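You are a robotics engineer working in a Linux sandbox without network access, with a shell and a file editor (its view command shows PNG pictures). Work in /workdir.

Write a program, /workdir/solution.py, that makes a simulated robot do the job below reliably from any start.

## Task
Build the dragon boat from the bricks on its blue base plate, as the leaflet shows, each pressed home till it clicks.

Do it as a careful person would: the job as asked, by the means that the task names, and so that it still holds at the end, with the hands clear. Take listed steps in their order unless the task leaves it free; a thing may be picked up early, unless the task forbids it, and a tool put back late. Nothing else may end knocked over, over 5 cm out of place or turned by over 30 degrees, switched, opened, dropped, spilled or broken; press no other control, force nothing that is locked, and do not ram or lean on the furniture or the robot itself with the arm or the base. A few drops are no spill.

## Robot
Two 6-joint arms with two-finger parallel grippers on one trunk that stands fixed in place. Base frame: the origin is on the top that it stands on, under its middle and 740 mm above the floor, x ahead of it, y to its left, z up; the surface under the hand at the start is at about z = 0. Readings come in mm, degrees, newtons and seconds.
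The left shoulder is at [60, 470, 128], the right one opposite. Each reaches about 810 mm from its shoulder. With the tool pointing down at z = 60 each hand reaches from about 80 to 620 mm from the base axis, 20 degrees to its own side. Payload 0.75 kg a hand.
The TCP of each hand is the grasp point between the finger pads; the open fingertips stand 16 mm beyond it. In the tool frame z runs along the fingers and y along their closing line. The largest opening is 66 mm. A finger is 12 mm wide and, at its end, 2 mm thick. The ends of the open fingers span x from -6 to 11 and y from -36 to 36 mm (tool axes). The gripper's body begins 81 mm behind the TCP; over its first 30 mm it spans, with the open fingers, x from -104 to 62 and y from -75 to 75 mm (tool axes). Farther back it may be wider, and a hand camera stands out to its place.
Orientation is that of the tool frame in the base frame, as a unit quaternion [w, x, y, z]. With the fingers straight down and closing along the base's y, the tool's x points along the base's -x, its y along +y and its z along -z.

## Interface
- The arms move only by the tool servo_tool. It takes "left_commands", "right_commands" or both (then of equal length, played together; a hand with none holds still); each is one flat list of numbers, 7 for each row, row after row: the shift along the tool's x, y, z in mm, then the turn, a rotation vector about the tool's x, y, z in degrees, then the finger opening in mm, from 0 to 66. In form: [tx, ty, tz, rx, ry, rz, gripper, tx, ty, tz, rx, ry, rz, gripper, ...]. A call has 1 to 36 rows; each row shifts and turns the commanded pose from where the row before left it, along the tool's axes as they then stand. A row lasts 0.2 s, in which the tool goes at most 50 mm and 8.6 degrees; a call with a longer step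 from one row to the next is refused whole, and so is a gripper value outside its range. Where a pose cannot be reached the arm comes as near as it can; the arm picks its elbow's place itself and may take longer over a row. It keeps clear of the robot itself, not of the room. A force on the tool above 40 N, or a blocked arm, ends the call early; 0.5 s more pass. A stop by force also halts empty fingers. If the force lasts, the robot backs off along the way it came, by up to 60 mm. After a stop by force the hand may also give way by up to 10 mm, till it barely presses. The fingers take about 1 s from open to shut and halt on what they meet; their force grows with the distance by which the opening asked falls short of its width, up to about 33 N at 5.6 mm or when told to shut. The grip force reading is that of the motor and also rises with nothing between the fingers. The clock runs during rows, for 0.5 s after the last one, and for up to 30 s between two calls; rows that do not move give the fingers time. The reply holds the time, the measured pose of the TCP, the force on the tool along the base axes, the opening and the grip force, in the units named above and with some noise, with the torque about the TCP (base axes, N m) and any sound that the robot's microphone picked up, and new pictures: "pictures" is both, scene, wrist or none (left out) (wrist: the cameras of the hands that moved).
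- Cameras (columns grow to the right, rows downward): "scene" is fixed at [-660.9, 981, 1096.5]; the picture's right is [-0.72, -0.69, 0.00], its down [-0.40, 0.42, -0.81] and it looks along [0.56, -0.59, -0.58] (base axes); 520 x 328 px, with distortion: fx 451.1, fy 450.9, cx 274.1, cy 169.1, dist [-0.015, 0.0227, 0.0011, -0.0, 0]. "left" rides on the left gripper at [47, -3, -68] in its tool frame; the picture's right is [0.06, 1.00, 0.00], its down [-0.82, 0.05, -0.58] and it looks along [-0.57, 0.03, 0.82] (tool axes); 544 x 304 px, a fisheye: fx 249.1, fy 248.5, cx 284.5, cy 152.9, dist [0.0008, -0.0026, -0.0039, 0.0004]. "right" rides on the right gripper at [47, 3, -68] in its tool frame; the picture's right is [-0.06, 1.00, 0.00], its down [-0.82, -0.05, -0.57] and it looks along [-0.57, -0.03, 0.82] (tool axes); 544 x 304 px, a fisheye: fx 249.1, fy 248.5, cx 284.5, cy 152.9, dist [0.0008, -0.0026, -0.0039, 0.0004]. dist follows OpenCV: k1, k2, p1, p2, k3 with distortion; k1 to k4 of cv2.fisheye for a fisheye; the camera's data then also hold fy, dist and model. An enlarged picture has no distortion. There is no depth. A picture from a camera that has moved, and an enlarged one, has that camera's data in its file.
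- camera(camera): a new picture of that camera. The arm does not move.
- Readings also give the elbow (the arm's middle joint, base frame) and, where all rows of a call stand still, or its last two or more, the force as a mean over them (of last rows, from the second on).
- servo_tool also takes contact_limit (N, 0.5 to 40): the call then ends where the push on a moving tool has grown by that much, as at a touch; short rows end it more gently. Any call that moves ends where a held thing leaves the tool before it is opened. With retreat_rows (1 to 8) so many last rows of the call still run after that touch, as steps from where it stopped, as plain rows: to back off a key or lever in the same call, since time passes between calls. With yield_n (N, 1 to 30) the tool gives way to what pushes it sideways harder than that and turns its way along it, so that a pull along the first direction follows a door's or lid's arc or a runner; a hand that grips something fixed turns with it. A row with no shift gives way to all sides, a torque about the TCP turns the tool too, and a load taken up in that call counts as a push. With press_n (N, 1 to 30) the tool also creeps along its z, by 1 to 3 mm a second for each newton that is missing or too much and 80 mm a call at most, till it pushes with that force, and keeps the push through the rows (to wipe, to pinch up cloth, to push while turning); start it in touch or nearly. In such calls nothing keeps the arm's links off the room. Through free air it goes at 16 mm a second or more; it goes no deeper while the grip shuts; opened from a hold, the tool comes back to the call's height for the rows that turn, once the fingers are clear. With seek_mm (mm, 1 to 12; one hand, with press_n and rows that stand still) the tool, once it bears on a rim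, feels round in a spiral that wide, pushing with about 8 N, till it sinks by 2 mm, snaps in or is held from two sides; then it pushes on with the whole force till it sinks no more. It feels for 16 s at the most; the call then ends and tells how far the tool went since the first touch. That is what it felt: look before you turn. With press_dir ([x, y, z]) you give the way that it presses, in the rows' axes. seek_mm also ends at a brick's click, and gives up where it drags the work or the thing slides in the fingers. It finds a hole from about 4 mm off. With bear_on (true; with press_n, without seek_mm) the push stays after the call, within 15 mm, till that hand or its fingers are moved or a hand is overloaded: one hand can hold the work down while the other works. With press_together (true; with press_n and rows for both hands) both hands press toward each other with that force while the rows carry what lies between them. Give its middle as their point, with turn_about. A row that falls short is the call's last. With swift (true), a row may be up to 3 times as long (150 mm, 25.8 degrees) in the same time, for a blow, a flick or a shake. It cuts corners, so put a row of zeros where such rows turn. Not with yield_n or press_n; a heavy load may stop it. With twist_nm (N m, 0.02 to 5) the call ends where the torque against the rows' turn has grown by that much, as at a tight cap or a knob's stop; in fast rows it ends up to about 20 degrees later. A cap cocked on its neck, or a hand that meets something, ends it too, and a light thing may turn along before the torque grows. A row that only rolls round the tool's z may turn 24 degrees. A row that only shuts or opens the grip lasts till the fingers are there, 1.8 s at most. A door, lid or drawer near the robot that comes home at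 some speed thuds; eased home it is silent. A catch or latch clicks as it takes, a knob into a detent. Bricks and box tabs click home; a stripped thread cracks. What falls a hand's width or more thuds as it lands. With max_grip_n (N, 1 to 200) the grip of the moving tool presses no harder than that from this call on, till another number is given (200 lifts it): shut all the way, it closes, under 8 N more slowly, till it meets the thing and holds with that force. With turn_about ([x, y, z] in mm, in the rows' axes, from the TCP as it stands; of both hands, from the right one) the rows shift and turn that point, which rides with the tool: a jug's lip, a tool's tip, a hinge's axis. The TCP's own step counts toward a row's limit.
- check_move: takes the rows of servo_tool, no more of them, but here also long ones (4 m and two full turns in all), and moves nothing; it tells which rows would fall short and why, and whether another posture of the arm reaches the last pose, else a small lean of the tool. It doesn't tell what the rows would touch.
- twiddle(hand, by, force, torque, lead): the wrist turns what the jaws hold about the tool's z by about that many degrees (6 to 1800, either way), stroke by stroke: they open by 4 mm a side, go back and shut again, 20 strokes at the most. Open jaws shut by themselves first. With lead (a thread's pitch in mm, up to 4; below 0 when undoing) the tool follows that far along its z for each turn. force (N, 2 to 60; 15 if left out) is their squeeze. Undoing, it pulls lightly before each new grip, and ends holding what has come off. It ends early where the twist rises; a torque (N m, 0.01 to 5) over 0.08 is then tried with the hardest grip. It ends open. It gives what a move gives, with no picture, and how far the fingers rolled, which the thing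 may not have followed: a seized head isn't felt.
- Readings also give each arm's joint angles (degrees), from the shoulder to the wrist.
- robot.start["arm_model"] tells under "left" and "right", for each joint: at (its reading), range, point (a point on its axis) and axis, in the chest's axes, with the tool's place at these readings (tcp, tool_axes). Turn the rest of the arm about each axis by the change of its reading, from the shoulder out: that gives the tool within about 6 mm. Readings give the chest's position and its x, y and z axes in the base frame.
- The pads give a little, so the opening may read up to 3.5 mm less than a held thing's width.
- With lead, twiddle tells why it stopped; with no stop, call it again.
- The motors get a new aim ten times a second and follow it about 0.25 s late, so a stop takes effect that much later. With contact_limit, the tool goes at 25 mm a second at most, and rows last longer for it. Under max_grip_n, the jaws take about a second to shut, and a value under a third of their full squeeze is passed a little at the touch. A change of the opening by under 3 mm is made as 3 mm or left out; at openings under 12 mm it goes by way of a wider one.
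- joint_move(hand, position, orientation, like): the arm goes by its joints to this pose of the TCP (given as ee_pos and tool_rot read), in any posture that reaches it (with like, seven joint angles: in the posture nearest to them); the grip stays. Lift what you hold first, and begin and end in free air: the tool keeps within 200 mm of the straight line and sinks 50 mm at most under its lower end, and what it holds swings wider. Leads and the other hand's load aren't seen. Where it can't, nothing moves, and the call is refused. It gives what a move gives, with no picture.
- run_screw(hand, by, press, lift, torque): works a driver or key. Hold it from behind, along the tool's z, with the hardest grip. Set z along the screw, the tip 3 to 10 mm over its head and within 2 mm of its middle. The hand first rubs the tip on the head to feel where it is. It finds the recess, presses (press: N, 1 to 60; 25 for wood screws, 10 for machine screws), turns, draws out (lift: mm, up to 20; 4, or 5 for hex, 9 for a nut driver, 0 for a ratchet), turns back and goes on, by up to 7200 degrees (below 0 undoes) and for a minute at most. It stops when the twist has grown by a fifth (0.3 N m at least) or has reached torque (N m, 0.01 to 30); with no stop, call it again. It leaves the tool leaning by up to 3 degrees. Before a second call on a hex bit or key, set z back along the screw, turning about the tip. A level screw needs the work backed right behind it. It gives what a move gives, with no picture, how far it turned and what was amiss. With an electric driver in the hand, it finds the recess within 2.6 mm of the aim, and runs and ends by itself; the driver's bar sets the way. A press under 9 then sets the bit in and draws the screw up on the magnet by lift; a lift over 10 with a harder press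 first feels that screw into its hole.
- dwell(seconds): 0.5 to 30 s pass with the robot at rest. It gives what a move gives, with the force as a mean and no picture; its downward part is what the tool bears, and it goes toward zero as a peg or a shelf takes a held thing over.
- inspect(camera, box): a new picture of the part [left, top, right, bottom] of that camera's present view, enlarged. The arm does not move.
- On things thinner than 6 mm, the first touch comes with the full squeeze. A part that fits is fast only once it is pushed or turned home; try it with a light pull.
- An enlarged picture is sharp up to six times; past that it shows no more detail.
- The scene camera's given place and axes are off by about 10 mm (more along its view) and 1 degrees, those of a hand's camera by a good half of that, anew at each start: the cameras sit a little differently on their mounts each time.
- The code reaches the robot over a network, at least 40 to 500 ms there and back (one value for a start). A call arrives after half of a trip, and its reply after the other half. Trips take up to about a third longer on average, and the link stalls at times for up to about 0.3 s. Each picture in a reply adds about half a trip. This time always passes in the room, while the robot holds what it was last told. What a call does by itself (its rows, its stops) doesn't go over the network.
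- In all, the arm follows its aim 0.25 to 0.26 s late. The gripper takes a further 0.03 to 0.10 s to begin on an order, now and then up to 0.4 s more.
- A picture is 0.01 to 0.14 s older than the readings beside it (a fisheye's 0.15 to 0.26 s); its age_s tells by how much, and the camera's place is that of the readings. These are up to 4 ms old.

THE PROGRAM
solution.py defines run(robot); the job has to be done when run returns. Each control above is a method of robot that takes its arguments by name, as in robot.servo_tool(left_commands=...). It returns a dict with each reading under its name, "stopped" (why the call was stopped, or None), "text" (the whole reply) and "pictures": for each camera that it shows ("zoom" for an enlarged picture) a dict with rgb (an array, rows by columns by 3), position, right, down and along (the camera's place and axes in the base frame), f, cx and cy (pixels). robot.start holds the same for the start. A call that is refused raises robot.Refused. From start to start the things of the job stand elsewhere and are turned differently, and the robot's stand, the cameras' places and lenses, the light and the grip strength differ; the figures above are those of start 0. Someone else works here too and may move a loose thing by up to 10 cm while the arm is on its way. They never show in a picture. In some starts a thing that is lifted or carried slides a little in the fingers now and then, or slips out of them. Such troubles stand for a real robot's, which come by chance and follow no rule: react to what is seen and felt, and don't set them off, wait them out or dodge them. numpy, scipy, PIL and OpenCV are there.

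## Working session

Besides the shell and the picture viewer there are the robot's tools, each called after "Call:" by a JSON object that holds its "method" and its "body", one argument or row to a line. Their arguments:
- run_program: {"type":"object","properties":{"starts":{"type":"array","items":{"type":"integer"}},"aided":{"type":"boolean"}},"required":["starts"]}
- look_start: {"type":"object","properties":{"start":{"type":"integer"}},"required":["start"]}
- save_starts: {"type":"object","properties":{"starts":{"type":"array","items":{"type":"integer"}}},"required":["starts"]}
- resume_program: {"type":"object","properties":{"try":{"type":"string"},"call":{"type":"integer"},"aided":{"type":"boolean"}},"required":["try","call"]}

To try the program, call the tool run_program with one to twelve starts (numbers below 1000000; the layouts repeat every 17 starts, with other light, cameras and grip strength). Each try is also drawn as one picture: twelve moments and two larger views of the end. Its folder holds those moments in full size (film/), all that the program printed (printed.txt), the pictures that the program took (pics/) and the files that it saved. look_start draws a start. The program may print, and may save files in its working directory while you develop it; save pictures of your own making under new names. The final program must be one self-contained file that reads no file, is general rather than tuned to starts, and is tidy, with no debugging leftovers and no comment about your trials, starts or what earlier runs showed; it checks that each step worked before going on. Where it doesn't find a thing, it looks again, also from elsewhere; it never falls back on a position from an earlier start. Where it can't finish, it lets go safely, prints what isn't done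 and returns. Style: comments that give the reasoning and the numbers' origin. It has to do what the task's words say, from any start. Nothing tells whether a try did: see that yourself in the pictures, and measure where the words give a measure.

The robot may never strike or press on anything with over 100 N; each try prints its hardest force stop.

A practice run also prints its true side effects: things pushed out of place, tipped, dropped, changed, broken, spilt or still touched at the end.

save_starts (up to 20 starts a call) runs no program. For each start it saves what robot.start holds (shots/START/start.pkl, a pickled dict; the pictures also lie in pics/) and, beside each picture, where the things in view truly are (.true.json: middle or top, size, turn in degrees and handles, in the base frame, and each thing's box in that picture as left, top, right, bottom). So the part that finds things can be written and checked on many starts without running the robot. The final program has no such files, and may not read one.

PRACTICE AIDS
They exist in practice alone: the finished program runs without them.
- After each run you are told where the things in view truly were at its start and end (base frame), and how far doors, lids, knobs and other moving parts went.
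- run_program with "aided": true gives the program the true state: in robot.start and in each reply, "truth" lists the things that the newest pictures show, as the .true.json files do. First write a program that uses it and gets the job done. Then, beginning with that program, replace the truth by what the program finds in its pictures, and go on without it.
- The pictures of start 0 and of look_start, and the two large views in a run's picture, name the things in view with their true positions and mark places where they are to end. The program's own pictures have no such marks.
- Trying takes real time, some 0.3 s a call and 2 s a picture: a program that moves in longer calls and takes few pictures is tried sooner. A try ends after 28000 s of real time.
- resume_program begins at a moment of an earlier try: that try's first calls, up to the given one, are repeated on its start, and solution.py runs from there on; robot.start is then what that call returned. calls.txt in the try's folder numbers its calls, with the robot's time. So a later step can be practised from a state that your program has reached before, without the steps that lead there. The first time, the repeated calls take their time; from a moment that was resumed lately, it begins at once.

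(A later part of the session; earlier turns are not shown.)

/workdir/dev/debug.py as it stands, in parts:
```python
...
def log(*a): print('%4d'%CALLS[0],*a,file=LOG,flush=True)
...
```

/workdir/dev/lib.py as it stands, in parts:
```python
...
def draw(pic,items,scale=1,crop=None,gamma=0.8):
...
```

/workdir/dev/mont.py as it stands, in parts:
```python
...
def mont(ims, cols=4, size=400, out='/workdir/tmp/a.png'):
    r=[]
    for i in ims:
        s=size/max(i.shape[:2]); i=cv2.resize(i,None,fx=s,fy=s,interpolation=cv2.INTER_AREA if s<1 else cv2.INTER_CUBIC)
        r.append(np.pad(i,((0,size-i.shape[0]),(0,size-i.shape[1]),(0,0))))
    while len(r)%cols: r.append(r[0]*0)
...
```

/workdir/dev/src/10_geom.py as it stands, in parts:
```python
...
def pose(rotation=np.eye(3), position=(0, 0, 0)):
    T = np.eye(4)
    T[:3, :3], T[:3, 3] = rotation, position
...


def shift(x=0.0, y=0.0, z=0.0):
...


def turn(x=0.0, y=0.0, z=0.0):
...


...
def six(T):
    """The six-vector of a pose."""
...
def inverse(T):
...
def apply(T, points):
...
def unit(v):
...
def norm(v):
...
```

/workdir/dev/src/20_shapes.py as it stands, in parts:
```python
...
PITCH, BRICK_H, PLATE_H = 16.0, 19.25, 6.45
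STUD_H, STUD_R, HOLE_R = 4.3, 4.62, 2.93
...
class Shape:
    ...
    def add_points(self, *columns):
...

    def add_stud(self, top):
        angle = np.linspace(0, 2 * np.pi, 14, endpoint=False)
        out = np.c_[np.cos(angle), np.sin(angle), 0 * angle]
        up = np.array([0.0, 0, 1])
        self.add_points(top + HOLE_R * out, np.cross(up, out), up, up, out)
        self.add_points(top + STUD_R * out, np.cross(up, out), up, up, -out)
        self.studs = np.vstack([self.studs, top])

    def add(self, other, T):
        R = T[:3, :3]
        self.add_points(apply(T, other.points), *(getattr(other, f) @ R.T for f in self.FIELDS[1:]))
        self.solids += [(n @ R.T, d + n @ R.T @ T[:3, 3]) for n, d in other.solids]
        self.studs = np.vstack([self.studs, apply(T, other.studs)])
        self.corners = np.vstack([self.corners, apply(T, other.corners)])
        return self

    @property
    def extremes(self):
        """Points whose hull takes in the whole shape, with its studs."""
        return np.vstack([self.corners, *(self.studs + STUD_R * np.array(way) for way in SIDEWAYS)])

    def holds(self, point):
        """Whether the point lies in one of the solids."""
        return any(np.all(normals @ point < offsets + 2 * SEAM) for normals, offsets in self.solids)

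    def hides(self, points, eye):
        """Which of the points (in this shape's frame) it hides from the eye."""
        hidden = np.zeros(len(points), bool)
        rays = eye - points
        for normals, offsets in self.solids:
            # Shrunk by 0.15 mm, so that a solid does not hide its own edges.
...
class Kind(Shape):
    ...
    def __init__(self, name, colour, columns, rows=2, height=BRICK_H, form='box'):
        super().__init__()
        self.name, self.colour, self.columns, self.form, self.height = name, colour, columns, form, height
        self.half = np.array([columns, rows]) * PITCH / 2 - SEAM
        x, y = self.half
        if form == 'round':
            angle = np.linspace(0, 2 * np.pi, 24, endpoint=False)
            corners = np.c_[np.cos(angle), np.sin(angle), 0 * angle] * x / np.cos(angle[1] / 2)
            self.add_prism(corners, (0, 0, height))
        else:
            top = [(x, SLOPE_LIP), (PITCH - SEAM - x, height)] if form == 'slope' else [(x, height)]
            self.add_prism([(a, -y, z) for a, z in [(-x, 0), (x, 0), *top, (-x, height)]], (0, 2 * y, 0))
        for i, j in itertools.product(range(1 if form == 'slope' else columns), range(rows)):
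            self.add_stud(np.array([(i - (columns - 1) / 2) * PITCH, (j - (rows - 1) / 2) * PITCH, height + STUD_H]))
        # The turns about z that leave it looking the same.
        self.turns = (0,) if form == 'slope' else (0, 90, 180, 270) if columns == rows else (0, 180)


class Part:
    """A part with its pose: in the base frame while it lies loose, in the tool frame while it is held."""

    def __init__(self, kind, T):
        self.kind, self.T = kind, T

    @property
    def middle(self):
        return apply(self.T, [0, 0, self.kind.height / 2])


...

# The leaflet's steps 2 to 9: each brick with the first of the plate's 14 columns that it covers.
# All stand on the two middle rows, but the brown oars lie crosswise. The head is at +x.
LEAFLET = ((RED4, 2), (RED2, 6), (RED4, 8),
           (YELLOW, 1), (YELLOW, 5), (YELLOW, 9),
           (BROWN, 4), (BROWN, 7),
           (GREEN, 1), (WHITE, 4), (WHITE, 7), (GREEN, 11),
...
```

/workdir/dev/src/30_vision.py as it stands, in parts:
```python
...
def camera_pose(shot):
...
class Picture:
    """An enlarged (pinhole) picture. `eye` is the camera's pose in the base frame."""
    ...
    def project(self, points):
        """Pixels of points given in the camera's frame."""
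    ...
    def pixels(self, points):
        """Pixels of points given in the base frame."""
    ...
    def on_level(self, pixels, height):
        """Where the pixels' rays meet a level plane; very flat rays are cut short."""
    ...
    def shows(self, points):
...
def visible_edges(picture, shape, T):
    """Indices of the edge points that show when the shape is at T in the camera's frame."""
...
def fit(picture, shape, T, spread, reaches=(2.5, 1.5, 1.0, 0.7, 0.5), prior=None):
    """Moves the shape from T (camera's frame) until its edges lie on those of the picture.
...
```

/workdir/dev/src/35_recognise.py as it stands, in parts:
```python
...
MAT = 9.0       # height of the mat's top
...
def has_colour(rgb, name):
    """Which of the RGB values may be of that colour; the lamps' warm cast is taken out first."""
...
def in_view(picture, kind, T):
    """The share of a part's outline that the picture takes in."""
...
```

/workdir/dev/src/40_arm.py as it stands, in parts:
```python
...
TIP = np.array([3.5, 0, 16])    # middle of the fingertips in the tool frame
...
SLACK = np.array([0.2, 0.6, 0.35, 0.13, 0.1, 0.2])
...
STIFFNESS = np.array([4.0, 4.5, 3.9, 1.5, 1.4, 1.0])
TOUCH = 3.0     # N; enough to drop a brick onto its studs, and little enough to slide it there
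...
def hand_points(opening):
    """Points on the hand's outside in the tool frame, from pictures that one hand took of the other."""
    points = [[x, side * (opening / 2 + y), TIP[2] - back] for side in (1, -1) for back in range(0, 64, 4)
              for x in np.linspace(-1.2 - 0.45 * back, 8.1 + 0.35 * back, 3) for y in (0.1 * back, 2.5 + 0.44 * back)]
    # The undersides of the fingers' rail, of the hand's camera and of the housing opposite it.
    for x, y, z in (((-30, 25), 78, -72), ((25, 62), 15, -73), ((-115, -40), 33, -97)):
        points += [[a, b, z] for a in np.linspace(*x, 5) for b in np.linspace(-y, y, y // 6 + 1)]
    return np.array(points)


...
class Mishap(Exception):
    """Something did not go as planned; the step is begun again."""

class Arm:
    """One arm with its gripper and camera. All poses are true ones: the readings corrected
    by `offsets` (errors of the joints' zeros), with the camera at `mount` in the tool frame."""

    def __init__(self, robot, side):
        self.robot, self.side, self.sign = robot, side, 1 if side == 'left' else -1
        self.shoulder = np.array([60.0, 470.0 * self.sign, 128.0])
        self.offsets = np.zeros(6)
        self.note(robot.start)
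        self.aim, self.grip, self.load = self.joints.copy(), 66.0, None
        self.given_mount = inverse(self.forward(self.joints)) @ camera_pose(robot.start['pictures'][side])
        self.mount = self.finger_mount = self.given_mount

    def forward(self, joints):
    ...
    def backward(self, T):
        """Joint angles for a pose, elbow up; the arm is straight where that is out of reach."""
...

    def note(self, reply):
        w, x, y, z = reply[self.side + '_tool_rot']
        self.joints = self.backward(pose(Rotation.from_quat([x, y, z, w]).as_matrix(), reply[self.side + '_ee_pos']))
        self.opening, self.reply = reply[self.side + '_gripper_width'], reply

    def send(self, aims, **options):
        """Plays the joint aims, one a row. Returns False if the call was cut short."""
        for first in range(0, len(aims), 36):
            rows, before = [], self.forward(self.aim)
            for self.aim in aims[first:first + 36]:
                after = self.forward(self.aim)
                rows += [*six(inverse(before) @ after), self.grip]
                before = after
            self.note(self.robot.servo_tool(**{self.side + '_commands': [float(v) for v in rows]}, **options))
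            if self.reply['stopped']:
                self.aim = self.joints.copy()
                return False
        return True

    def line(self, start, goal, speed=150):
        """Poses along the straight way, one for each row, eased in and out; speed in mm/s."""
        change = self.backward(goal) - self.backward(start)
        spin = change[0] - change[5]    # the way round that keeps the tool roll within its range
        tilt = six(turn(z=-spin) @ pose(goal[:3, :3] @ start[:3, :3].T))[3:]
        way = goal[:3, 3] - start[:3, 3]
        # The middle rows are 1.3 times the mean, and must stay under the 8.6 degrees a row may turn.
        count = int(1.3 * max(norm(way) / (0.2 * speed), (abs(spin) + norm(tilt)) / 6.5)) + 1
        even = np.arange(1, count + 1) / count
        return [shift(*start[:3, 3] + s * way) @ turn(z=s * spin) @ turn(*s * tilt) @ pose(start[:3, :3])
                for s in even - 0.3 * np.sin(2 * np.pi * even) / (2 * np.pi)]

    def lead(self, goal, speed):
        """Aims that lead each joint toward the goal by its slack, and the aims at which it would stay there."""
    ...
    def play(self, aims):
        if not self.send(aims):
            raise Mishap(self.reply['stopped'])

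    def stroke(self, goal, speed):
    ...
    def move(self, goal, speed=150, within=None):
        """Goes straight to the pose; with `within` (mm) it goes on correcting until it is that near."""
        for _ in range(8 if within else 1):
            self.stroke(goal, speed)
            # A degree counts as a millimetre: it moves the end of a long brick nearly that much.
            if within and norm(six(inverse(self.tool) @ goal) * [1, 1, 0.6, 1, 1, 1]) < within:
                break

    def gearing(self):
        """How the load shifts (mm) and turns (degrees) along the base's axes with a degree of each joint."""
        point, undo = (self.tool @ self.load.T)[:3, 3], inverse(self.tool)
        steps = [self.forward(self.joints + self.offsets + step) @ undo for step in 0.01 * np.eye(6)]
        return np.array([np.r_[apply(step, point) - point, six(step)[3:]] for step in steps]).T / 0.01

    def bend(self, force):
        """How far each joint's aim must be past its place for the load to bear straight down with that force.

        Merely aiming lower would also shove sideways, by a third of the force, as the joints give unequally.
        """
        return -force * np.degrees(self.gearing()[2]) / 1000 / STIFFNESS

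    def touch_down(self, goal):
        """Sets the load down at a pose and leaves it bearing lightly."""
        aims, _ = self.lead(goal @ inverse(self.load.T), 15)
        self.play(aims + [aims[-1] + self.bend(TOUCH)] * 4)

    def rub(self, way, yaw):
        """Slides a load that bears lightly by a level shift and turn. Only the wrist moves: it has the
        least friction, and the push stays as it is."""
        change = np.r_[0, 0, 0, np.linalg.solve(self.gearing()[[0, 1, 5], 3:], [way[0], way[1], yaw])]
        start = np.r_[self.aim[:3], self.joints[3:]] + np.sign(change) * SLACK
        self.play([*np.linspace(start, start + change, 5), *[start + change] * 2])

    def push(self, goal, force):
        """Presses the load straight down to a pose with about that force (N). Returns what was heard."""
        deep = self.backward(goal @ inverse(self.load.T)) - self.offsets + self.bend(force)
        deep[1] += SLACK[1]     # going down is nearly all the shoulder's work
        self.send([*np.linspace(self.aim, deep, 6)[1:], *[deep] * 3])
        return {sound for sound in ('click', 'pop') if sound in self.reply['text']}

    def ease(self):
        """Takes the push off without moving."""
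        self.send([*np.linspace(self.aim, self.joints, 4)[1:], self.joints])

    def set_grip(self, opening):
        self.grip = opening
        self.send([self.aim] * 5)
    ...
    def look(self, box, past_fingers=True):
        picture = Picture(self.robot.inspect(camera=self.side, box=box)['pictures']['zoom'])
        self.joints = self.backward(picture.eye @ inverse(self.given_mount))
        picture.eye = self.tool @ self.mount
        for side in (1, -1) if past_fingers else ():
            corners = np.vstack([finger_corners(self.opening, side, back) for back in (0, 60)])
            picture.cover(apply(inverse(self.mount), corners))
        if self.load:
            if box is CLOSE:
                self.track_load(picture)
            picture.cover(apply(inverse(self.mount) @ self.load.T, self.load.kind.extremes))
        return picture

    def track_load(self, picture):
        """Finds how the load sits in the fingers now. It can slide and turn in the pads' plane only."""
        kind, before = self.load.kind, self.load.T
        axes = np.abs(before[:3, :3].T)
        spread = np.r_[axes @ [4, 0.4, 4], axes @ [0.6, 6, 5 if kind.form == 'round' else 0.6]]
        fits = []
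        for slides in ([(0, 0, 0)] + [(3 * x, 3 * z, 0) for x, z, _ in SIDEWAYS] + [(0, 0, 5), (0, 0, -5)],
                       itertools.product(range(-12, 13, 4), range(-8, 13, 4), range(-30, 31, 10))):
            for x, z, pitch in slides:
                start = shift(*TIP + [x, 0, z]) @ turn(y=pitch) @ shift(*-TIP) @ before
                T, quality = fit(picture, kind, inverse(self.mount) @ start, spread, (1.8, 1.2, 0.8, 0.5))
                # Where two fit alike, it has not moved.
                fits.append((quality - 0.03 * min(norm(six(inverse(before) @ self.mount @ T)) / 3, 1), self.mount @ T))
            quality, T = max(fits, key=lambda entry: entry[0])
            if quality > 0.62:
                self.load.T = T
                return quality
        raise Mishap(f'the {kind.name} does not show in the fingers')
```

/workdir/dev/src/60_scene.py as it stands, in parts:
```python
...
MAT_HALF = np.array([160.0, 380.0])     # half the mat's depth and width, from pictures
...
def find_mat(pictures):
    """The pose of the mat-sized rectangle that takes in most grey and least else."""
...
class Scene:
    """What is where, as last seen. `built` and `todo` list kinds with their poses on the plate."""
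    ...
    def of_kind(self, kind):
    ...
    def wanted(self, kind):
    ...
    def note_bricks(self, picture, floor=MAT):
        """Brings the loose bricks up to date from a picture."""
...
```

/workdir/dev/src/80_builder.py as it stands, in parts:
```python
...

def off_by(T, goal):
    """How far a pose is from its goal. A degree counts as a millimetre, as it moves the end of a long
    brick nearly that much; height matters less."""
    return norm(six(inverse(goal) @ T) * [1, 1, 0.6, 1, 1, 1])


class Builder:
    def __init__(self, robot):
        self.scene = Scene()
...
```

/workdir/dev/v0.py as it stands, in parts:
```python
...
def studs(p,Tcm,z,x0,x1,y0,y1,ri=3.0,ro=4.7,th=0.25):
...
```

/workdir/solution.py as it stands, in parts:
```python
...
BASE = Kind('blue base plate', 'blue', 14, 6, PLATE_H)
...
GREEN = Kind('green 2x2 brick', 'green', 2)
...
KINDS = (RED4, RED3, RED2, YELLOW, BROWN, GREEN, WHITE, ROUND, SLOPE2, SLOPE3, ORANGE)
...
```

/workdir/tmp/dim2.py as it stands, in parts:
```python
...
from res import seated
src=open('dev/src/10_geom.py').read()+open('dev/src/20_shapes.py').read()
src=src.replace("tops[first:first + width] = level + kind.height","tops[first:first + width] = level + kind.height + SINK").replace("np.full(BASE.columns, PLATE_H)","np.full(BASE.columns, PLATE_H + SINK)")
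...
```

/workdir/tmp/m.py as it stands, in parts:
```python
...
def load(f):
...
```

```bash
cd /workdir && cp -r dev/src dev/src_020 && python - <<'E'
import re
p='dev/src/40_arm.py'; s=open(p).read()
def rep(a,b):
    global s
    assert s.count(a)==1,(s.count(a),a); s=s.replace(a,b)
rep('''    # The undersides of the fingers' rail, of the hand's camera and of the housing opposite it.
    for x, y, z in (((-30, 25), 78, -72), ((25, 62), 15, -73), ((-115, -40), 33, -97)):
        points += [[a, b, z] for a in np.linspace(*x, 5) for b in np.linspace(-y, y, y // 6 + 1)]
''','''    # The undersides of the fingers' rail, of the hand's camera and of the housing opposite it, each with
    # 6 mm to spare; then the back of that housing, and the wrist.
    for x, y, z in (((-30, 25), 78, -66), ((25, 62), 15, -67), ((-115, -40), 33, -91),
                    ((-115, 62), 33, -140), ((-45, 45), 33, -200)):
        points += [[a, b, z] for a in np.linspace(*x, 5) for b in np.linspace(-y, y, y // 6 + 1)]
''')
rep('''class Arm:
''','''class Link:
    """The robot's controls, and a count of the bricks that sit fast, going by what its microphone hears."""

    def __init__(self, robot):
        self.robot, self.fast = robot, 0

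    def call(self, control, **arguments):
        try:
            reply = getattr(self.robot, control)(**arguments)
        except self.robot.Refused as refusal:
            raise Mishap(f'a call was refused ({refusal})') from None
        # A sound is told in the first reply after it, whichever control that is.
        heard = ' '.join(line for line in reply['text'].splitlines() if line.startswith('heard'))
        self.fast += heard.count('click') - heard.count('pop')
        return reply


class Arm:
''')
rep('''    def __init__(self, robot, side):
        self.robot, self.side, self.sign = robot, side, 1 if side == 'left' else -1
''','''    def __init__(self, link, side):
        self.link, self.side, self.sign = link, side, 1 if side == 'left' else -1
''')
rep("        self.note(robot.start)\n","        self.note(link.robot.start)\n")
rep("camera_pose(robot.start['pictures'][side])","camera_pose(link.robot.start['pictures'][side])")
rep('''    def note(self, reply):
''','''    @property
    def held(self):
        """The load's pose."""
        return self.tool @ self.load.T

    def note(self, reply):
''')
rep("        self.opening, self.reply = reply[self.side + '_gripper_width'], reply\n",
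    "        self.opening, self.force = reply[self.side + '_gripper_width'], norm(reply[self.side + '_wrist_force'])\n")
a=s.index("    def send(self, aims"); b=s.index("    def line(self")
s=s[:a]+'''    def send(self, aims):
        """Plays the joint aims, one a row. Returns why the call was cut short, if it was."""
        for first in range(0, len(aims), 36):
            batch = aims[first:first + 36]
            poses = [self.forward(aim) for aim in (self.aim, *batch)]
            rows = [[*six(inverse(before) @ after), self.grip] for before, after in zip(poses, poses[1:])]
            reply = self.link.call('servo_tool', **{self.side + '_commands': np.ravel(rows).tolist()})
            self.note(reply)
            # After a stop the robot goes on from the measured pose.
            self.aim = self.joints if reply['stopped'] else batch[-1]
            if reply['stopped']:
                return reply['stopped']
        return None

'''+s[b:]
rep('''        if not self.send(aims):
            raise Mishap(self.reply['stopped'])
''','''        stopped = self.send(aims)
        if stopped:
            raise Mishap(stopped)
''')
rep('''            # A degree counts as a millimetre: it moves the end of a long brick nearly that much.
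            if within and norm(six(inverse(self.tool) @ goal) * [1, 1, 0.6, 1, 1, 1]) < within:
''','''            if within and off_by(self.tool, goal) < within:
''')
a=s.index("    def gearing(self)"); b=s.index("    def ease(self)")
s=s[:a]+'''    def gearing(self):
        """How the fingertips shift (mm) and turn (degrees) along the base's axes with a degree of each joint."""
        point, undo = apply(self.tool, TIP), inverse(self.tool)
        steps = [self.forward(self.joints + self.offsets + step) @ undo for step in 0.01 * np.eye(6)]
        return np.array([np.r_[apply(step, point) - point, six(step)[3:]] for step in steps]).T / 0.01

    def bend(self, force):
        """How far each joint's aim must be past its place for the hand to bear straight down with that force.

        Merely aiming lower would also shove sideways, by a third of the force, as the joints give unequally.
        """
        return -force * np.degrees(self.gearing()[2]) / 1000 / STIFFNESS

    def touch_down(self, goal):
        """Goes down to a pose in which the load meets the work, and leaves it bearing lightly."""
        aims, _ = self.lead(goal, 15)
        self.play(aims + [aims[-1] + self.bend(TOUCH)] * 4)

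    def bear(self, force):
        """Bears down harder by that much."""
        self.play([self.aim + self.bend(force)] * 2)

    def rub(self, way, yaw):
        """Draws a load that bears lightly toward a level shift and turn, by a step so small that it has
        time to drop onto studs. Only the wrist moves: it has the least friction, and the push stays as it is."""
        step = [*way * min(1, 1.2 / (norm(way) + 1e-9)), np.clip(yaw, -0.4, 0.4)]
        wrist = self.aim[3:] + np.linalg.solve(self.gearing()[[0, 1, 5], 3:], step)
        # A degree of lead pulls with 6 N, which is all that a tower of bricks should be given sideways.
        aim = np.r_[self.aim[:3], np.clip(wrist, self.joints[3:] - 1, self.joints[3:] + 1)]
        self.play([(self.aim + aim) / 2, aim])

    def push(self, goal, force):
        """Presses straight down to a pose with about that force (N)."""
        deep = self.backward(goal) - self.offsets + self.bend(force)
        deep[1] += SLACK[1]     # going down is nearly all the shoulder's work
        self.send([*np.linspace(self.aim, deep, 6)[1:], *[deep] * 3])

'''+s[b:]
rep("        self.aim = self.joints.copy()\n\n    def outward","        self.aim = self.joints\n\n    def outward")
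rep("self.aim, self.grip, self.load = self.joints.copy(), 66.0, None","self.aim, self.grip, self.load = self.joints, 66.0, None")
rep("Picture(self.robot.inspect(camera=self.side, box=box)['pictures']['zoom'])","Picture(self.link.call('inspect', camera=self.side, box=box)['pictures']['zoom'])")
rep('''                self.track_load(picture)
''','''                self.load.sure = self.track_load(picture)
''')
rep('''        """Finds how the load sits in the fingers now. It can slide and turn in the pads' plane only."""''',
    '''        """Finds how the load sits in the fingers now; it can slide and turn in the pads' plane only.
        Returns whether it was found."""''')
rep('''                return quality
        raise Mishap(f'the {kind.name} does not show in the fingers')
''','''                return True
        return False
''')
open(p,'w').write(s)

p='dev/src/10_geom.py'; s=open(p).read()
s=s.rstrip('\n')+'''


def off_by(T, goal):
    """How far a pose is from its goal. A degree counts as a millimetre, as it moves the end of a long
    brick nearly that much; height matters less."""
    return norm(six(inverse(goal) @ T) * [1, 1, 0.6, 1, 1, 1])
'''
open(p,'w').write(s)

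p='dev/src/20_shapes.py'; s=open(p).read()
rep('''    """A part with its pose: in the base frame while it lies loose, in the tool frame while it is held."""

    def __init__(self, kind, T):
        self.kind, self.T = kind, T
''','''    """A part with its pose: in the base frame while it lies loose, in the tool frame while it is held.
    `sure` is false if the last picture of it in the hand did not bear that pose out."""

    def __init__(self, kind, T):
        self.kind, self.T, self.sure = kind, T, True
''')
rep("ORANGE)\n\n\n\n# The leaflet","ORANGE)\n\n# The leaflet")
open(p,'w').write(s)
E
cat tmp/m.py | head -30; ls runs/017_start7 | head
```

```text
import sys; sys.path.insert(0,'/workdir/dev')
from lib import *
def load(f):
    d=pickle.load(open(f,'rb')); pics=[]
    for e in d[1]:
        p=Picture(dict(rgb=e['rgb'],f=e['f'],cx=e['cx'],cy=e['cy'],right=e['eye'][:3,0],down=e['eye'][:3,1],along=e['eye'][:3,2],position=e['eye'][:3,3])); p.free=e['free']; pics.append(p)
    return d[0],pics
def mosaic(pics,step=2):
    X,Y=np.mgrid[600:0:-step,560:-560:-step]; P=np.dstack([X,Y,0*X+MAT]).astype(float); acc=[]
    for p in pics:
        q=apply(inverse(p.eye),P); v=p.sample(p.rgb,p.project(q)).astype(float); v[~p.shows(q)]=np.nan; acc.append(v)
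    return np.nan_to_num(np.nanmedian(acc,0)).astype(np.uint8)
if __name__=='__main__':
    import warnings; warnings.simplefilter('ignore')
    ims=[mosaic(load(f'/workdir/runs/016_start{s}/log.pkl')[1])[...,::-1] for s in range(9)]
    cv2.imwrite('/workdir/tmp/a.png',np.vstack([np.hstack(ims[k:k+3]) for k in (0,3,6)]))
calls.txt
film
film.png
log.pkl
pics
printed.txt
solution.py
```

```bash
cd /workdir && diff -rq dev/src dev/src_020; python -c "
import ast,glob
for f in sorted(glob.glob('dev/src/*.py')): ast.parse(open(f).read())
print('ok')"; grep -n "def \|^class " dev/src/40_arm.py | tr '\n' ';' | cut -c1-1500
```

```text
Files dev/src/10_geom.py and dev/src_020/10_geom.py differ
Files dev/src/20_shapes.py and dev/src_020/20_shapes.py differ
Files dev/src/40_arm.py and dev/src_020/40_arm.py differ
ok
18:def finger_corners(opening, side, back):;25:def hand_points(opening):;37:def finger_outline(opening):;48:class Mishap(Exception):;52:class Link:;55:    def __init__(self, robot):;58:    def call(self, control, **arguments):;69:class Arm:;73:    def __init__(self, link, side):;82:    def forward(self, joints):;87:    def backward(self, T):;99:    def reaches(self, T):;105:    def tool(self):;109:    def held(self):;113:    def note(self, reply):;118:    def send(self, aims):;132:    def line(self, start, goal, speed=150):;144:    def lead(self, goal, speed):;154:    def play(self, aims):;159:    def stroke(self, goal, speed):;168:    def move(self, goal, speed=150, within=None):;175:    def gearing(self):;181:    def bend(self, force):;188:    def touch_down(self, goal):;193:    def bear(self, force):;197:    def rub(self, way, yaw):;206:    def push(self, goal, force):;212:    def ease(self):;216:    def set_grip(self, opening):;220:    def back_off(self, height=35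):;226:    def outward(self, point):;230:    def viewpoints(self, target, distance, yaw, tilt):;238:    def look(self, box, past_fingers=True):;251:    def track_load(self, picture):;
```

```bash
cd /workdir && cat > dev/src/36_toppled.py <<'E'


# ---------------------------------------------------------------- bricks that do not stand upright

def edge_map(picture):
    """The picture's edges as complex numbers: their strength (0 to 1), and twice the angle of their
    normal, so that light-to-dark and dark-to-light are alike."""
    levels = np.log(picture.levels[..., :3])
    du, dv = (cv2.Sobel(levels, cv2.CV_32F, *order) / 8 for order in ((1, 0), (0, 1)))
    doubled = ((du + 1j * dv) ** 2).mean(2)
    return doubled / (np.abs(doubled) + 0.02 ** 2) * picture.free


def blur(values, sigma):
    return cv2.GaussianBlur(values.real, (0, 0), sigma) + 1j * cv2.GaussianBlur(values.imag, (0, 0), sigma)


def grown(mask, pixels):
    return cv2.dilate(mask.astype(np.uint8), np.ones((2 * pixels + 1,) * 2)) > 0


def outline_mask(picture, kind, T):
    """The pixels that a part at that pose (base frame) covers."""
    mask = np.zeros_like(picture.free)
    hull = cv2.convexHull(np.clip(picture.pixels(apply(T, kind.extremes)), -9000, 9000).astype(np.int32))
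    return cv2.fillConvexPoly(mask, hull, 1) > 0


def strays(edges, scale):
    """Pixels round which edges run in more than one direction, as a brick's do and a wood grain's or the
    mat's do not; the likeliest first. `scale` is in pixels a mm."""
    sigma = 9 * scale
    cornered = cv2.GaussianBlur(np.abs(edges), (0, 0), sigma) - np.abs(blur(edges, sigma))
    v, u = np.nonzero((cornered == cv2.dilate(cornered, np.ones((int(4 * sigma),) * 2))) & (cornered > 0.05))
    return np.c_[u, v][np.argsort(-cornered[v, u])]


def sides(kind, count=160):
    """Attitudes that turn each side of a part toward -z, about 16 degrees apart; like sides are left out."""
    steps = np.arange(count) + 0.5
    polar, azimuth = np.degrees(np.arccos(1 - 2 * steps / count)), steps * 137.5 % 360   # a Fibonacci spiral
    return [turn(y=180 - p) @ turn(z=-a) for p, a in zip(polar, azimuth) if a < 360 / len(kind.turns)]


def rough_poses(picture, kind, edges, point, count=24):
    """The poses (camera's frame) within 20 mm of a point at which the kind's edges meet most of those given."""
    sight = pose(Rotation.align_vectors([point], [[0, 0, 1]])[0].as_matrix(), point)
    scale, size = picture.f / point[2], len(edges)
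    shifts = np.round(np.mgrid[-20:21:2, -20:21:2].reshape(2, -1).T * scale).astype(int)
    edges = np.pad(blur(edges, 1.1 * scale), size).ravel()
    rolls = np.array([turn(z=a) for a in range(0, 360, 10)])
    found = []
    for side in sides(kind):
        poses = sight @ rolls @ side @ shift(z=-kind.height / 2)
        index = visible_edges(picture, kind, poses[0])
        index = index[~kind.bright[index].any(1) | (index % 3 == 0)][::2]
        here, ahead = (picture.project(points @ poses[:, :3, :3].transpose(0, 2, 1) + poses[:, None, :3, 3])
                       for points in (kind.points[index], (kind.points + 0.1 * kind.along)[index]))
        cells = (np.clip(here, -size / 2, 1.5 * size).round().astype(int) + size) @ [1, 3 * size]
        normals = -(unit(ahead - here) @ [1, -1j]) ** 2
        # An edge that is not there counts against a pose, or the side with most edges would always win.
        scores = (edges[cells[:, None] + (shifts @ [1, 3 * size])[:, None]] @ normals[..., None])[..., 0].real
        scores -= 0.15 * len(index)
        for roll in np.argsort(-scores.max(1))[:3]:
            found.append((scores[roll].max(), shift(*shifts[scores[roll].argmax()] / scale) @ poses[roll]))
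    return [T for _, T in sorted(found, key=lambda entry: -entry[0])[:count]]


def match_anyhow(picture, kind, edges, colour, point):
    """The pose of a part that lies in any attitude near a point, and its merit; 0 if there is none.
    `colour` marks the pixels that may be its own."""
    best = (None, 0)
    for T in rough_poses(picture, kind, edges, apply(inverse(picture.eye), point)):
        T, quality = fit(picture, kind, T, (10,) * 6, (2.5, 2, 1.5, 1.0, 0.7, 0.5))
        merit = (quality - 0.45) * len(visible_edges(picture, kind, T)) ** 0.5
        T = picture.eye @ T
        if (quality > 0.6 and merit > best[1] and in_view(picture, kind, T) > 0.9
                and colour[outline_mask(picture, kind, T)].mean() > 0.5):
            best = (T, merit)
    return best
E
cat > tmp/tp.py <<'E'
import sys; sys.path.insert(0,'/workdir/tmp')
from m import *
run,kn=sys.argv[1],sys.argv[2]; kind=globals()[kn]
d,pics=load('/workdir/runs/%s/log.pkl'%run)
print(type(d), len(pics))
sc=Scene(); sc.plate=d if isinstance(d,np.ndarray) else d[0] if isinstance(d,(list,tuple)) else d['plate']
for p in pics: sc.note_bricks(p)
sc.mat=find_mat(pics)
print([k.name for k in KINDS if len(sc.of_kind(k))<sc.wanted(k)])
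ims=[]
for i,p in enumerate(pics):
    t=time.time()
    known=np.zeros(p.free.shape,bool)
    for k,T in [(q.kind,q.T) for q in sc.loose if q.kind is not kind or len(sys.argv)<4]+[(BASE,sc.plate)]:
        known|=grown(outline_mask(p,k,T),9)&has_colour(p.rgb,k.colour)
    colour=has_colour(p.rgb,kind.colour)&~known
    edges=edge_map(p)*grown(colour,2)
    st=strays(edges*~grown(known,3),p.f/(p.eye[2,3]-MAT))
    im=p.rgb[...,::-1].copy(); im[np.abs(edges*~grown(known,3))>0.5]=(255,255,0); items=[]
    for uv in st[:4]:
        P=p.on_level([uv],MAT+10)[0]
        if apply(inverse(sc.mat),P)[0]>MAT_HALF[0]+8: continue
        cv2.circle(im,tuple(int(x) for x in uv),20,(0,0,255),2)
        T,mer=match_anyhow(p,kind,edges,colour,P)
        print(i,P,'merit %.1f'%mer,T is not None and (six(T)[:3],T[2,:3]),'%.1fs'%(time.time()-t))
        if T is not None: ims.append(draw(p,[(kind,inverse(p.eye)@T)],4,crop=60))
    if len(st): ims.append(im)
mont(ims,5,320)
E
python tmp/tp.py 017_start7 ORANGE
```

```text
<class 'numpy.ndarray'> 12
['orange 1x2 brick']
0 [142.74 333.12  19.  ] merit 0.0 False 0.5s
0 [150.33 224.51  19.  ] merit 0.0 False 0.7s
0 [337.66 398.66  19.  ] merit 0.0 False 1.0s
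0 [266.15 394.91  19.  ] merit 0.0 False 1.3s
1 [457.58 397.41  19.  ] merit 0.0 False 0.5s
1 [401.67 396.48  19.  ] merit 0.0 False 0.8s
4 [119.39 -28.51  19.  ] merit 0.0 False 0.5s
5 [115.06 204.35  19.  ] merit 0.0 False 0.5s
5 [149.95 214.85  19.  ] merit 0.0 False 0.8s
5 [140.62  40.07  19.  ] merit 0.0 False 1.1s
6 [ 131.7  -299.08   19.  ] merit 1.2 (array([ 149.34, -305.5 ,   44.81]), array([0.33, 0.94, 0.02])) 0.5s
6 [ 155.36 -309.99   19.  ] merit 3.0 (array([ 133.86, -285.58,   10.88]), array([ 1.  ,  0.02, -0.02])) 0.8s
6 [ 153.05 -274.06   19.  ] merit 3.9 (array([ 133.64, -285.57,   10.89]), array([ 1.  ,  0.02, -0.04])) 1.2s
6 [ 328.16 -395.9    19.  ] merit 0.0 False 1.5s
7 [ 475.86 -375.97   19.  ] merit 0.0 False 0.5s
7 [ 399.57 -395.65   19.  ] merit 0.0 False 0.8s
7 [ 440.31 -393.81   19.  ] merit 0.0 False 1.1s
10 [104.33  31.58  19.  ] merit 0.0 False 0.5s
10 [ 156.31 -148.05   19.  ] merit 0.0 False 0.8s
10 [ 86.09 -41.98  19.  ] merit 0.0 False 0.9s
10 [102.05 -26.12  19.  ] merit 0.0 False 1.2s
11 [ 154.22 -272.66   19.  ] merit 2.3 (array([ 155.17, -278.85,    3.68]), array([0.03, 1.  , 0.06])) 0.5s
11 [ 137.68 -271.22   19.  ] merit 0.0 False 0.8s
11 [ 130.01 -176.49   19.  ] merit 0.0 False 1.1s
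```

View /workdir/tmp/a.png

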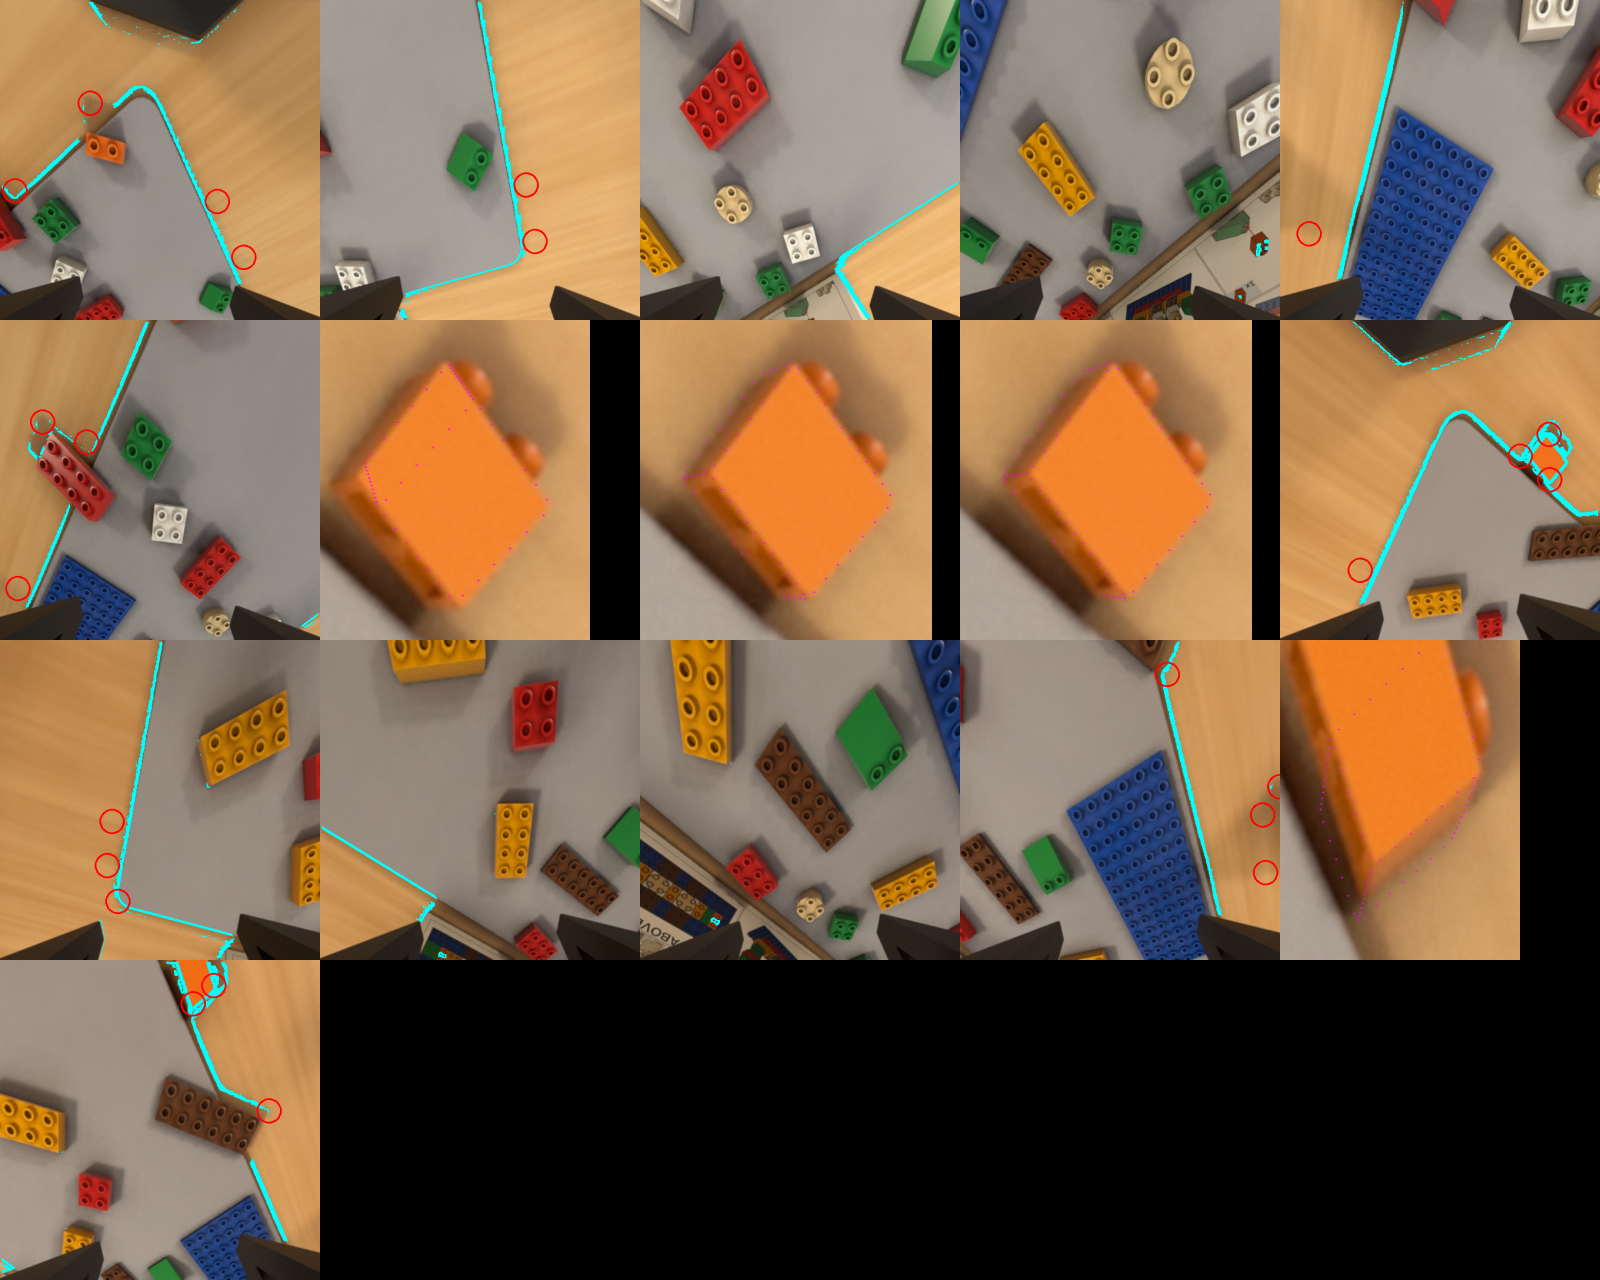

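```bash
cd /workdir && python - <<'E'
p='dev/src/20_shapes.py'; s=open(p).read()
def rep(a,b):
    global s
    assert s.count(a)==1,(s.count(a),a); s=s.replace(a,b)
rep('''    def add_stud(self, top):
''','''    def add_stud(self, top, may_topple):
''')
rep('''        self.studs = np.vstack([self.studs, top])

    def add(self''','''        if may_topple:
            # Seen from the side or from behind, the rounded rim is an outline; these normals face only such views.
            self.add_points(top + (STUD_R - 0.4) * out - 0.2 * up, np.cross(up, out), unit(out - 1.5 * up), -up, 0 * up)
        self.studs = np.vstack([self.studs, top])

    def add(self''')
rep('''            self.add_stud(np.array([(i - (columns - 1) / 2) * PITCH, (j - (rows - 1) / 2) * PITCH, height + STUD_H]))
''','''            top = np.array([(i - (columns - 1) / 2) * PITCH, (j - (rows - 1) / 2) * PITCH, height + STUD_H])
            self.add_stud(top, may_topple=rows == 2)
''')
open(p,'w').write(s)
E
sed -i 's/^    if len(st): ims.append(im)/    pass/' tmp/tp.py; sed -i 's/        print(i,P,/        T is not None and print(i,P,/' tmp/tp.py
python tmp/tp.py 017_start7 ORANGE; cp tmp/a.png tmp/b.png;  python tmp/tp.py 016_start1 BROWN;  python tmp/tp.py 017_start16 GREEN; for k in WHITE ROUND SLOPE2 YELLOW; do python tmp/tp.py 016_start3 $k x; done
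```

```text
<class 'numpy.ndarray'> 12
['orange 1x2 brick']
6 [ 155.36 -309.99   19.  ] merit 2.7 (array([ 152.84, -287.26,    9.77]), array([-1.  ,  0.01,  0.02])) 0.6s
6 [ 153.05 -274.06   19.  ] merit 3.3 (array([ 152.7 , -287.05,    9.26]), array([-1.  ,  0.01,  0.01])) 0.9s
<class 'numpy.ndarray'> 12
[]
8 [ 491.26 -209.76   19.  ] merit 3.5 (array([ 466.01, -195.83,   63.07]), array([-0.86,  0.26,  0.43])) 0.7s
<class 'numpy.ndarray'> 12
['green 2x2 brick']
5 [150.73 202.94  19.  ] merit 4.4 (array([142.09, 211.4 ,  23.58]), array([ 0.27,  0.18, -0.94])) 0.5s
5 [143.27 219.36  19.  ] merit 4.3 (array([142.11, 211.4 ,  23.66]), array([ 0.27,  0.18, -0.94])) 0.8s
<class 'numpy.ndarray'> 12
[]
3 [415.11  83.94  19.  ] merit 6.6 (array([418.09,  77.61,   8.95]), array([ 0.01, -0.01,  1.  ])) 0.5s
4 [423.51  88.41  19.  ] merit 6.5 (array([418.42,  78.95,   9.09]), array([ 0.  , -0.01,  1.  ])) 0.5s
4 [190.82 153.4   19.  ] merit 2.1 (array([190.79, 144.55,  19.7 ]), array([ 1. , -0. ,  0.1])) 1.0s
4 [182.58 166.3   19.  ] merit 1.5 (array([181.34, 162.75,  27.21]), array([ 0.32,  0.92, -0.23])) 1.3s
5 [178.49 161.18  19.  ] merit 7.1 (array([181.25, 156.3 ,   9.96]), array([-0.01,  0.01,  1.  ])) 0.5s
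<class 'numpy.ndarray'> 12
[]
0 [134.18 352.31  19.  ] merit 1.6 (array([132.39, 364.13,  -0.22]), array([0.67, 0.68, 0.29])) 0.6s
0 [146.58 370.45  19.  ] merit 1.5 (array([132.41, 364.21,  -0.37]), array([0.91, 0.29, 0.29])) 0.8s
2 [411.69 130.28  19.  ] merit 6.0 (array([405.65, 130.05,   8.78]), array([-0., -0.,  1.])) 0.4s
3 [349.21 -10.04  19.  ] merit 6.1 (array([344.4 ,  -9.24,   8.43]), array([ 0.01, -0.  ,  1.  ])) 0.4s
3 [410.07 121.85  19.  ] merit 6.2 (array([404.11, 130.61,   8.89]), array([ 0., -0.,  1.])) 0.6s
4 [350.36  -9.83  19.  ] merit 6.3 (array([345.14,  -7.89,   8.14]), array([ 0.  , -0.01,  1.  ])) 0.4s
6 [ 334.31 -396.28   19.  ] merit 1.3 (array([ 335.24, -401.76,   22.82]), array([-0.38,  0.92, -0.05])) 0.9s
9 [350.16  -1.74  19.  ] merit 5.9 (array([343.68,  -5.49,   8.17]), array([-0.01,  0.  ,  1.  ])) 0.4s
<class 'numpy.ndarray'> 12
[]
0 [249.68 229.38  19.  ] merit 5.8 (array([238.71, 229.08,   9.78]), array([0.01, 0.  , 1.  ])) 0.9s
5 [242.68 218.8   19.  ] merit 5.3 (array([236.74, 229.41,  10.78]), array([0.01, 0.  , 1.  ])) 0.8s
<class 'numpy.ndarray'> 12
[]
2 [362.11  79.81  19.  ] merit 9.1 (array([353.12,  74.23,   8.81]), array([-0.01,  0.01,  1.  ])) 0.8s
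3 [360.15  52.21  19.  ] merit 4.5 (array([351.37,  58.64,   8.9 ]), array([ 0.01, -0.02,  1.  ])) 0.8s
4 [356.63 101.55  19.  ] merit 8.9 (array([352.29,  76.17,   8.71]), array([ 0.  , -0.01,  1.  ])) 0.8s
4 [355.34  53.69  19.  ] merit 9.7 (array([352.31,  76.09,   8.65]), array([-0.  , -0.01,  1.  ])) 1.3s
6 [ 213.98 -175.01   19.  ] merit 8.2 (array([ 208.05, -171.99,    7.74]), array([0.01, 0.01, 1.  ])) 0.7s
8 [ 409.56 -152.26   19.  ] merit 9.4 (array([ 425.57, -142.8 ,    8.74]), array([-0.,  0.,  1.])) 0.8s
8 [ 427.4 -139.4   19. ] merit 9.4 (array([ 425.56, -142.75,    8.69]), array([-0.,  0.,  1.])) 1.4s
9 [341.91  80.25  19.  ] merit 1.9 (array([349.21,  69.41,   0.01]), array([-0.56,  0.06,  0.83])) 0.7s
9 [ 441.28 -127.9    19.  ] merit 4.3 (array([ 436.34, -134.83,    8.47]), array([-0.01,  0.01,  1.  ])) 1.3s
9 [ 401.48 -156.76   19.  ] merit 4.4 (array([ 410.03, -152.21,    8.02]), array([0.01, 0.  , 1.  ])) 1.9s
9 [ 426.23 -149.17   19.  ] merit 9.5 (array([ 423.19, -143.36,    8.38]), array([-0.  , -0.01,  1.  ])) 2.4s
11 [ 209.04 -153.62   19.  ] merit 9.7 (array([ 205.98, -172.93,    7.91]), array([-0.01, -0.03,  1.  ])) 0.8s
```

```bash
cd /workdir && python - <<'E'
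import sys; sys.path.insert(0,'/workdir/tmp')
from m import *
ims=[]
d,pics=load('/workdir/runs/017_start16/log.pkl')
for i,p in enumerate(pics):
    P=np.array([[145,211,15.]]); uv=p.pixels(P)[0]
    if p.shows(apply(inverse(p.eye),P))[0]:
        a=np.clip(uv.astype(int)-60,0,424); ims.append(cv2.resize(p.rgb[a[1]:a[1]+120,a[0]:a[0]+120,::-1],None,fx=3,fy=3,interpolation=cv2.INTER_CUBIC))
d,pics=load('/workdir/runs/016_start1/log.pkl'); ims.append(pics[8].rgb[...,::-1])
mont(ims,4,360)
E
grep -o '"[^"]*green two-by-two brick[^}]*}' -r shots/16/pics/*.true.json | head -5 | cut -c1-300
```

```text
shots/16/pics/000_left.true.json:"green two-by-two brick", "centre": [316.0, -5.0, 21.0], "size": [32.0, 32.0, 23.0], "yaw": 91.0, "tilt": 0, "foot_top_z": [9.0, 32.0], "box": [252, 49, 284, 82]}
shots/16/pics/000_left.true.json:"green two-by-two brick", "centre": [151.0, 213.0, 18.0], "size": [32.0, 32.0, 23.0], "yaw": 120.0, "tilt": 18, "foot_top_z": [0.0, 36.0], "box": [420, -84, 481, -26]}
shots/16/pics/000_right.true.json:"green two-by-two brick", "centre": [316.0, -5.0, 21.0], "size": [32.0, 32.0, 23.0], "yaw": 91.0, "tilt": 0, "foot_top_z": [9.0, 32.0], "box": [498, 16, 535, 57]}
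shots/16/pics/000_right.true.json:"green two-by-two brick", "centre": [151.0, 213.0, 18.0], "size": [32.0, 32.0, 23.0], "yaw": 120.0, "tilt": 18, "foot_top_z": [0.0, 36.0]}
shots/16/pics/000_scene.true.json:"green two-by-two brick", "centre": [316.0, -5.0, 21.0], "size": [32.0, 32.0, 23.0], "yaw": 91.0, "tilt": 0, "foot_top_z": [9.0, 32.0], "box": [256, 137, 269, 151]}
```

View /workdir/tmp/a.png

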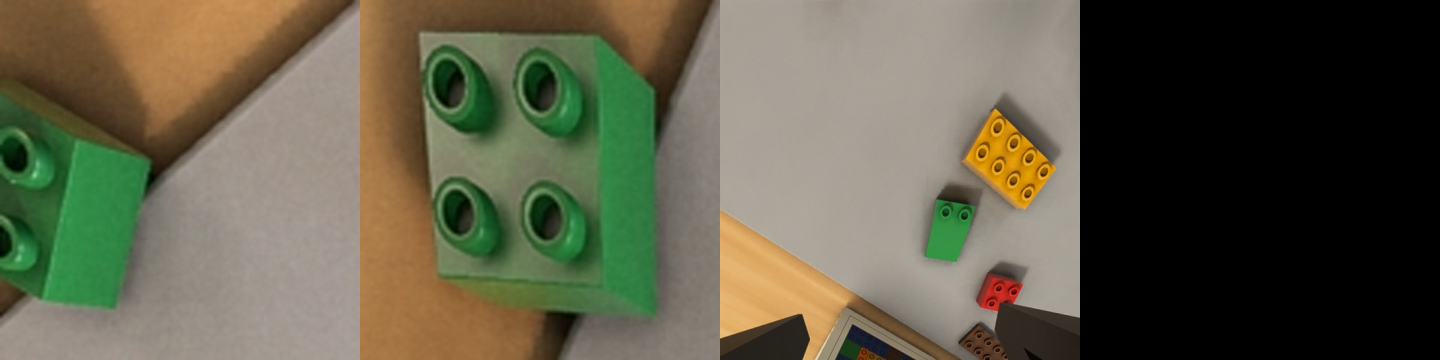

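```bash
cd /workdir && cat > tmp/tp2.py <<'E'
import sys; sys.path.insert(0,'/workdir/tmp')
from m import *
d,pics=load('/workdir/runs/017_start16/log.pkl'); p=pics[5]; kind=GREEN
edges=edge_map(p)*grown(has_colour(p.rgb,'green'),2); R=[]
for T in rough_poses(p,kind,edges,apply(inverse(p.eye),[147,211,19.])):
    T,q=fit(p,kind,T,(10,)*6,(2.5,2,1.5,1,.7,.5)); n=len(visible_edges(p,kind,T)); R.append(((q-.45)*n**.5,q,n,T))
R.sort(key=lambda r:-r[0]); ims=[];seen=[]
for m,q,n,T in R:
    z=(p.eye@T)[:3,2]
    if any(z@s>.98 for s in seen): continue
    seen.append(z); print('%.1f q %.2f n %d'%(m,q,n),(p.eye@T)[:3,3],z)
    if len(ims)<3: ims.append(draw(p,[(kind,T)],5,crop=40))
mont(ims,3,500)
E
python tmp/tp2.py
```

```text
4.4 q 0.90 n 93 [142.09 211.4   23.6 ] [ 0.33 -0.01 -0.94]
3.9 q 0.72 n 203 [148.53 211.3    6.09] [-0.32  0.    0.95]
1.2 q 0.57 n 96 [159.13 219.16  22.06] [-0.87 -0.48 -0.08]
1.1 q 0.57 n 82 [155.69 217.77  30.17] [-0.76 -0.48 -0.43]
0.9 q 0.56 n 74 [143.9  210.31  25.52] [ 0.17  0.16 -0.97]
0.4 q 0.49 n 82 [141.43 209.67  26.65] [ 0.49  0.37 -0.79]
0.2 q 0.47 n 80 [139.43 209.51  11.52] [ 0.87  0.48 -0.04]
-0.2 q 0.43 n 102 [129.47 206.53  11.28] [ 0.72  0.5  -0.48]
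-0.6 q 0.39 n 102 [159.75 217.93  20.17] [-0.96 -0.29 -0.01]
-1.1 q 0.37 n 205 [143.69 208.04   3.95] [-0.14  0.14  0.98]
-1.1 q 0.37 n 186 [138.1  209.78   0.87] [0.07 0.04 1.  ]
-1.2 q 0.36 n 160 [131.62 207.03  -1.42] [0.35 0.16 0.92]
-1.5 q 0.34 n 182 [152.47 214.75   7.95] [-0.62 -0.21  0.76]
-1.7 q 0.32 n 184 [138.45 209.85   8.76] [0.63 0.35 0.7 ]
-2.4 q 0.28 n 205 [127.25 208.16   4.71] [0.74 0.12 0.66]
```

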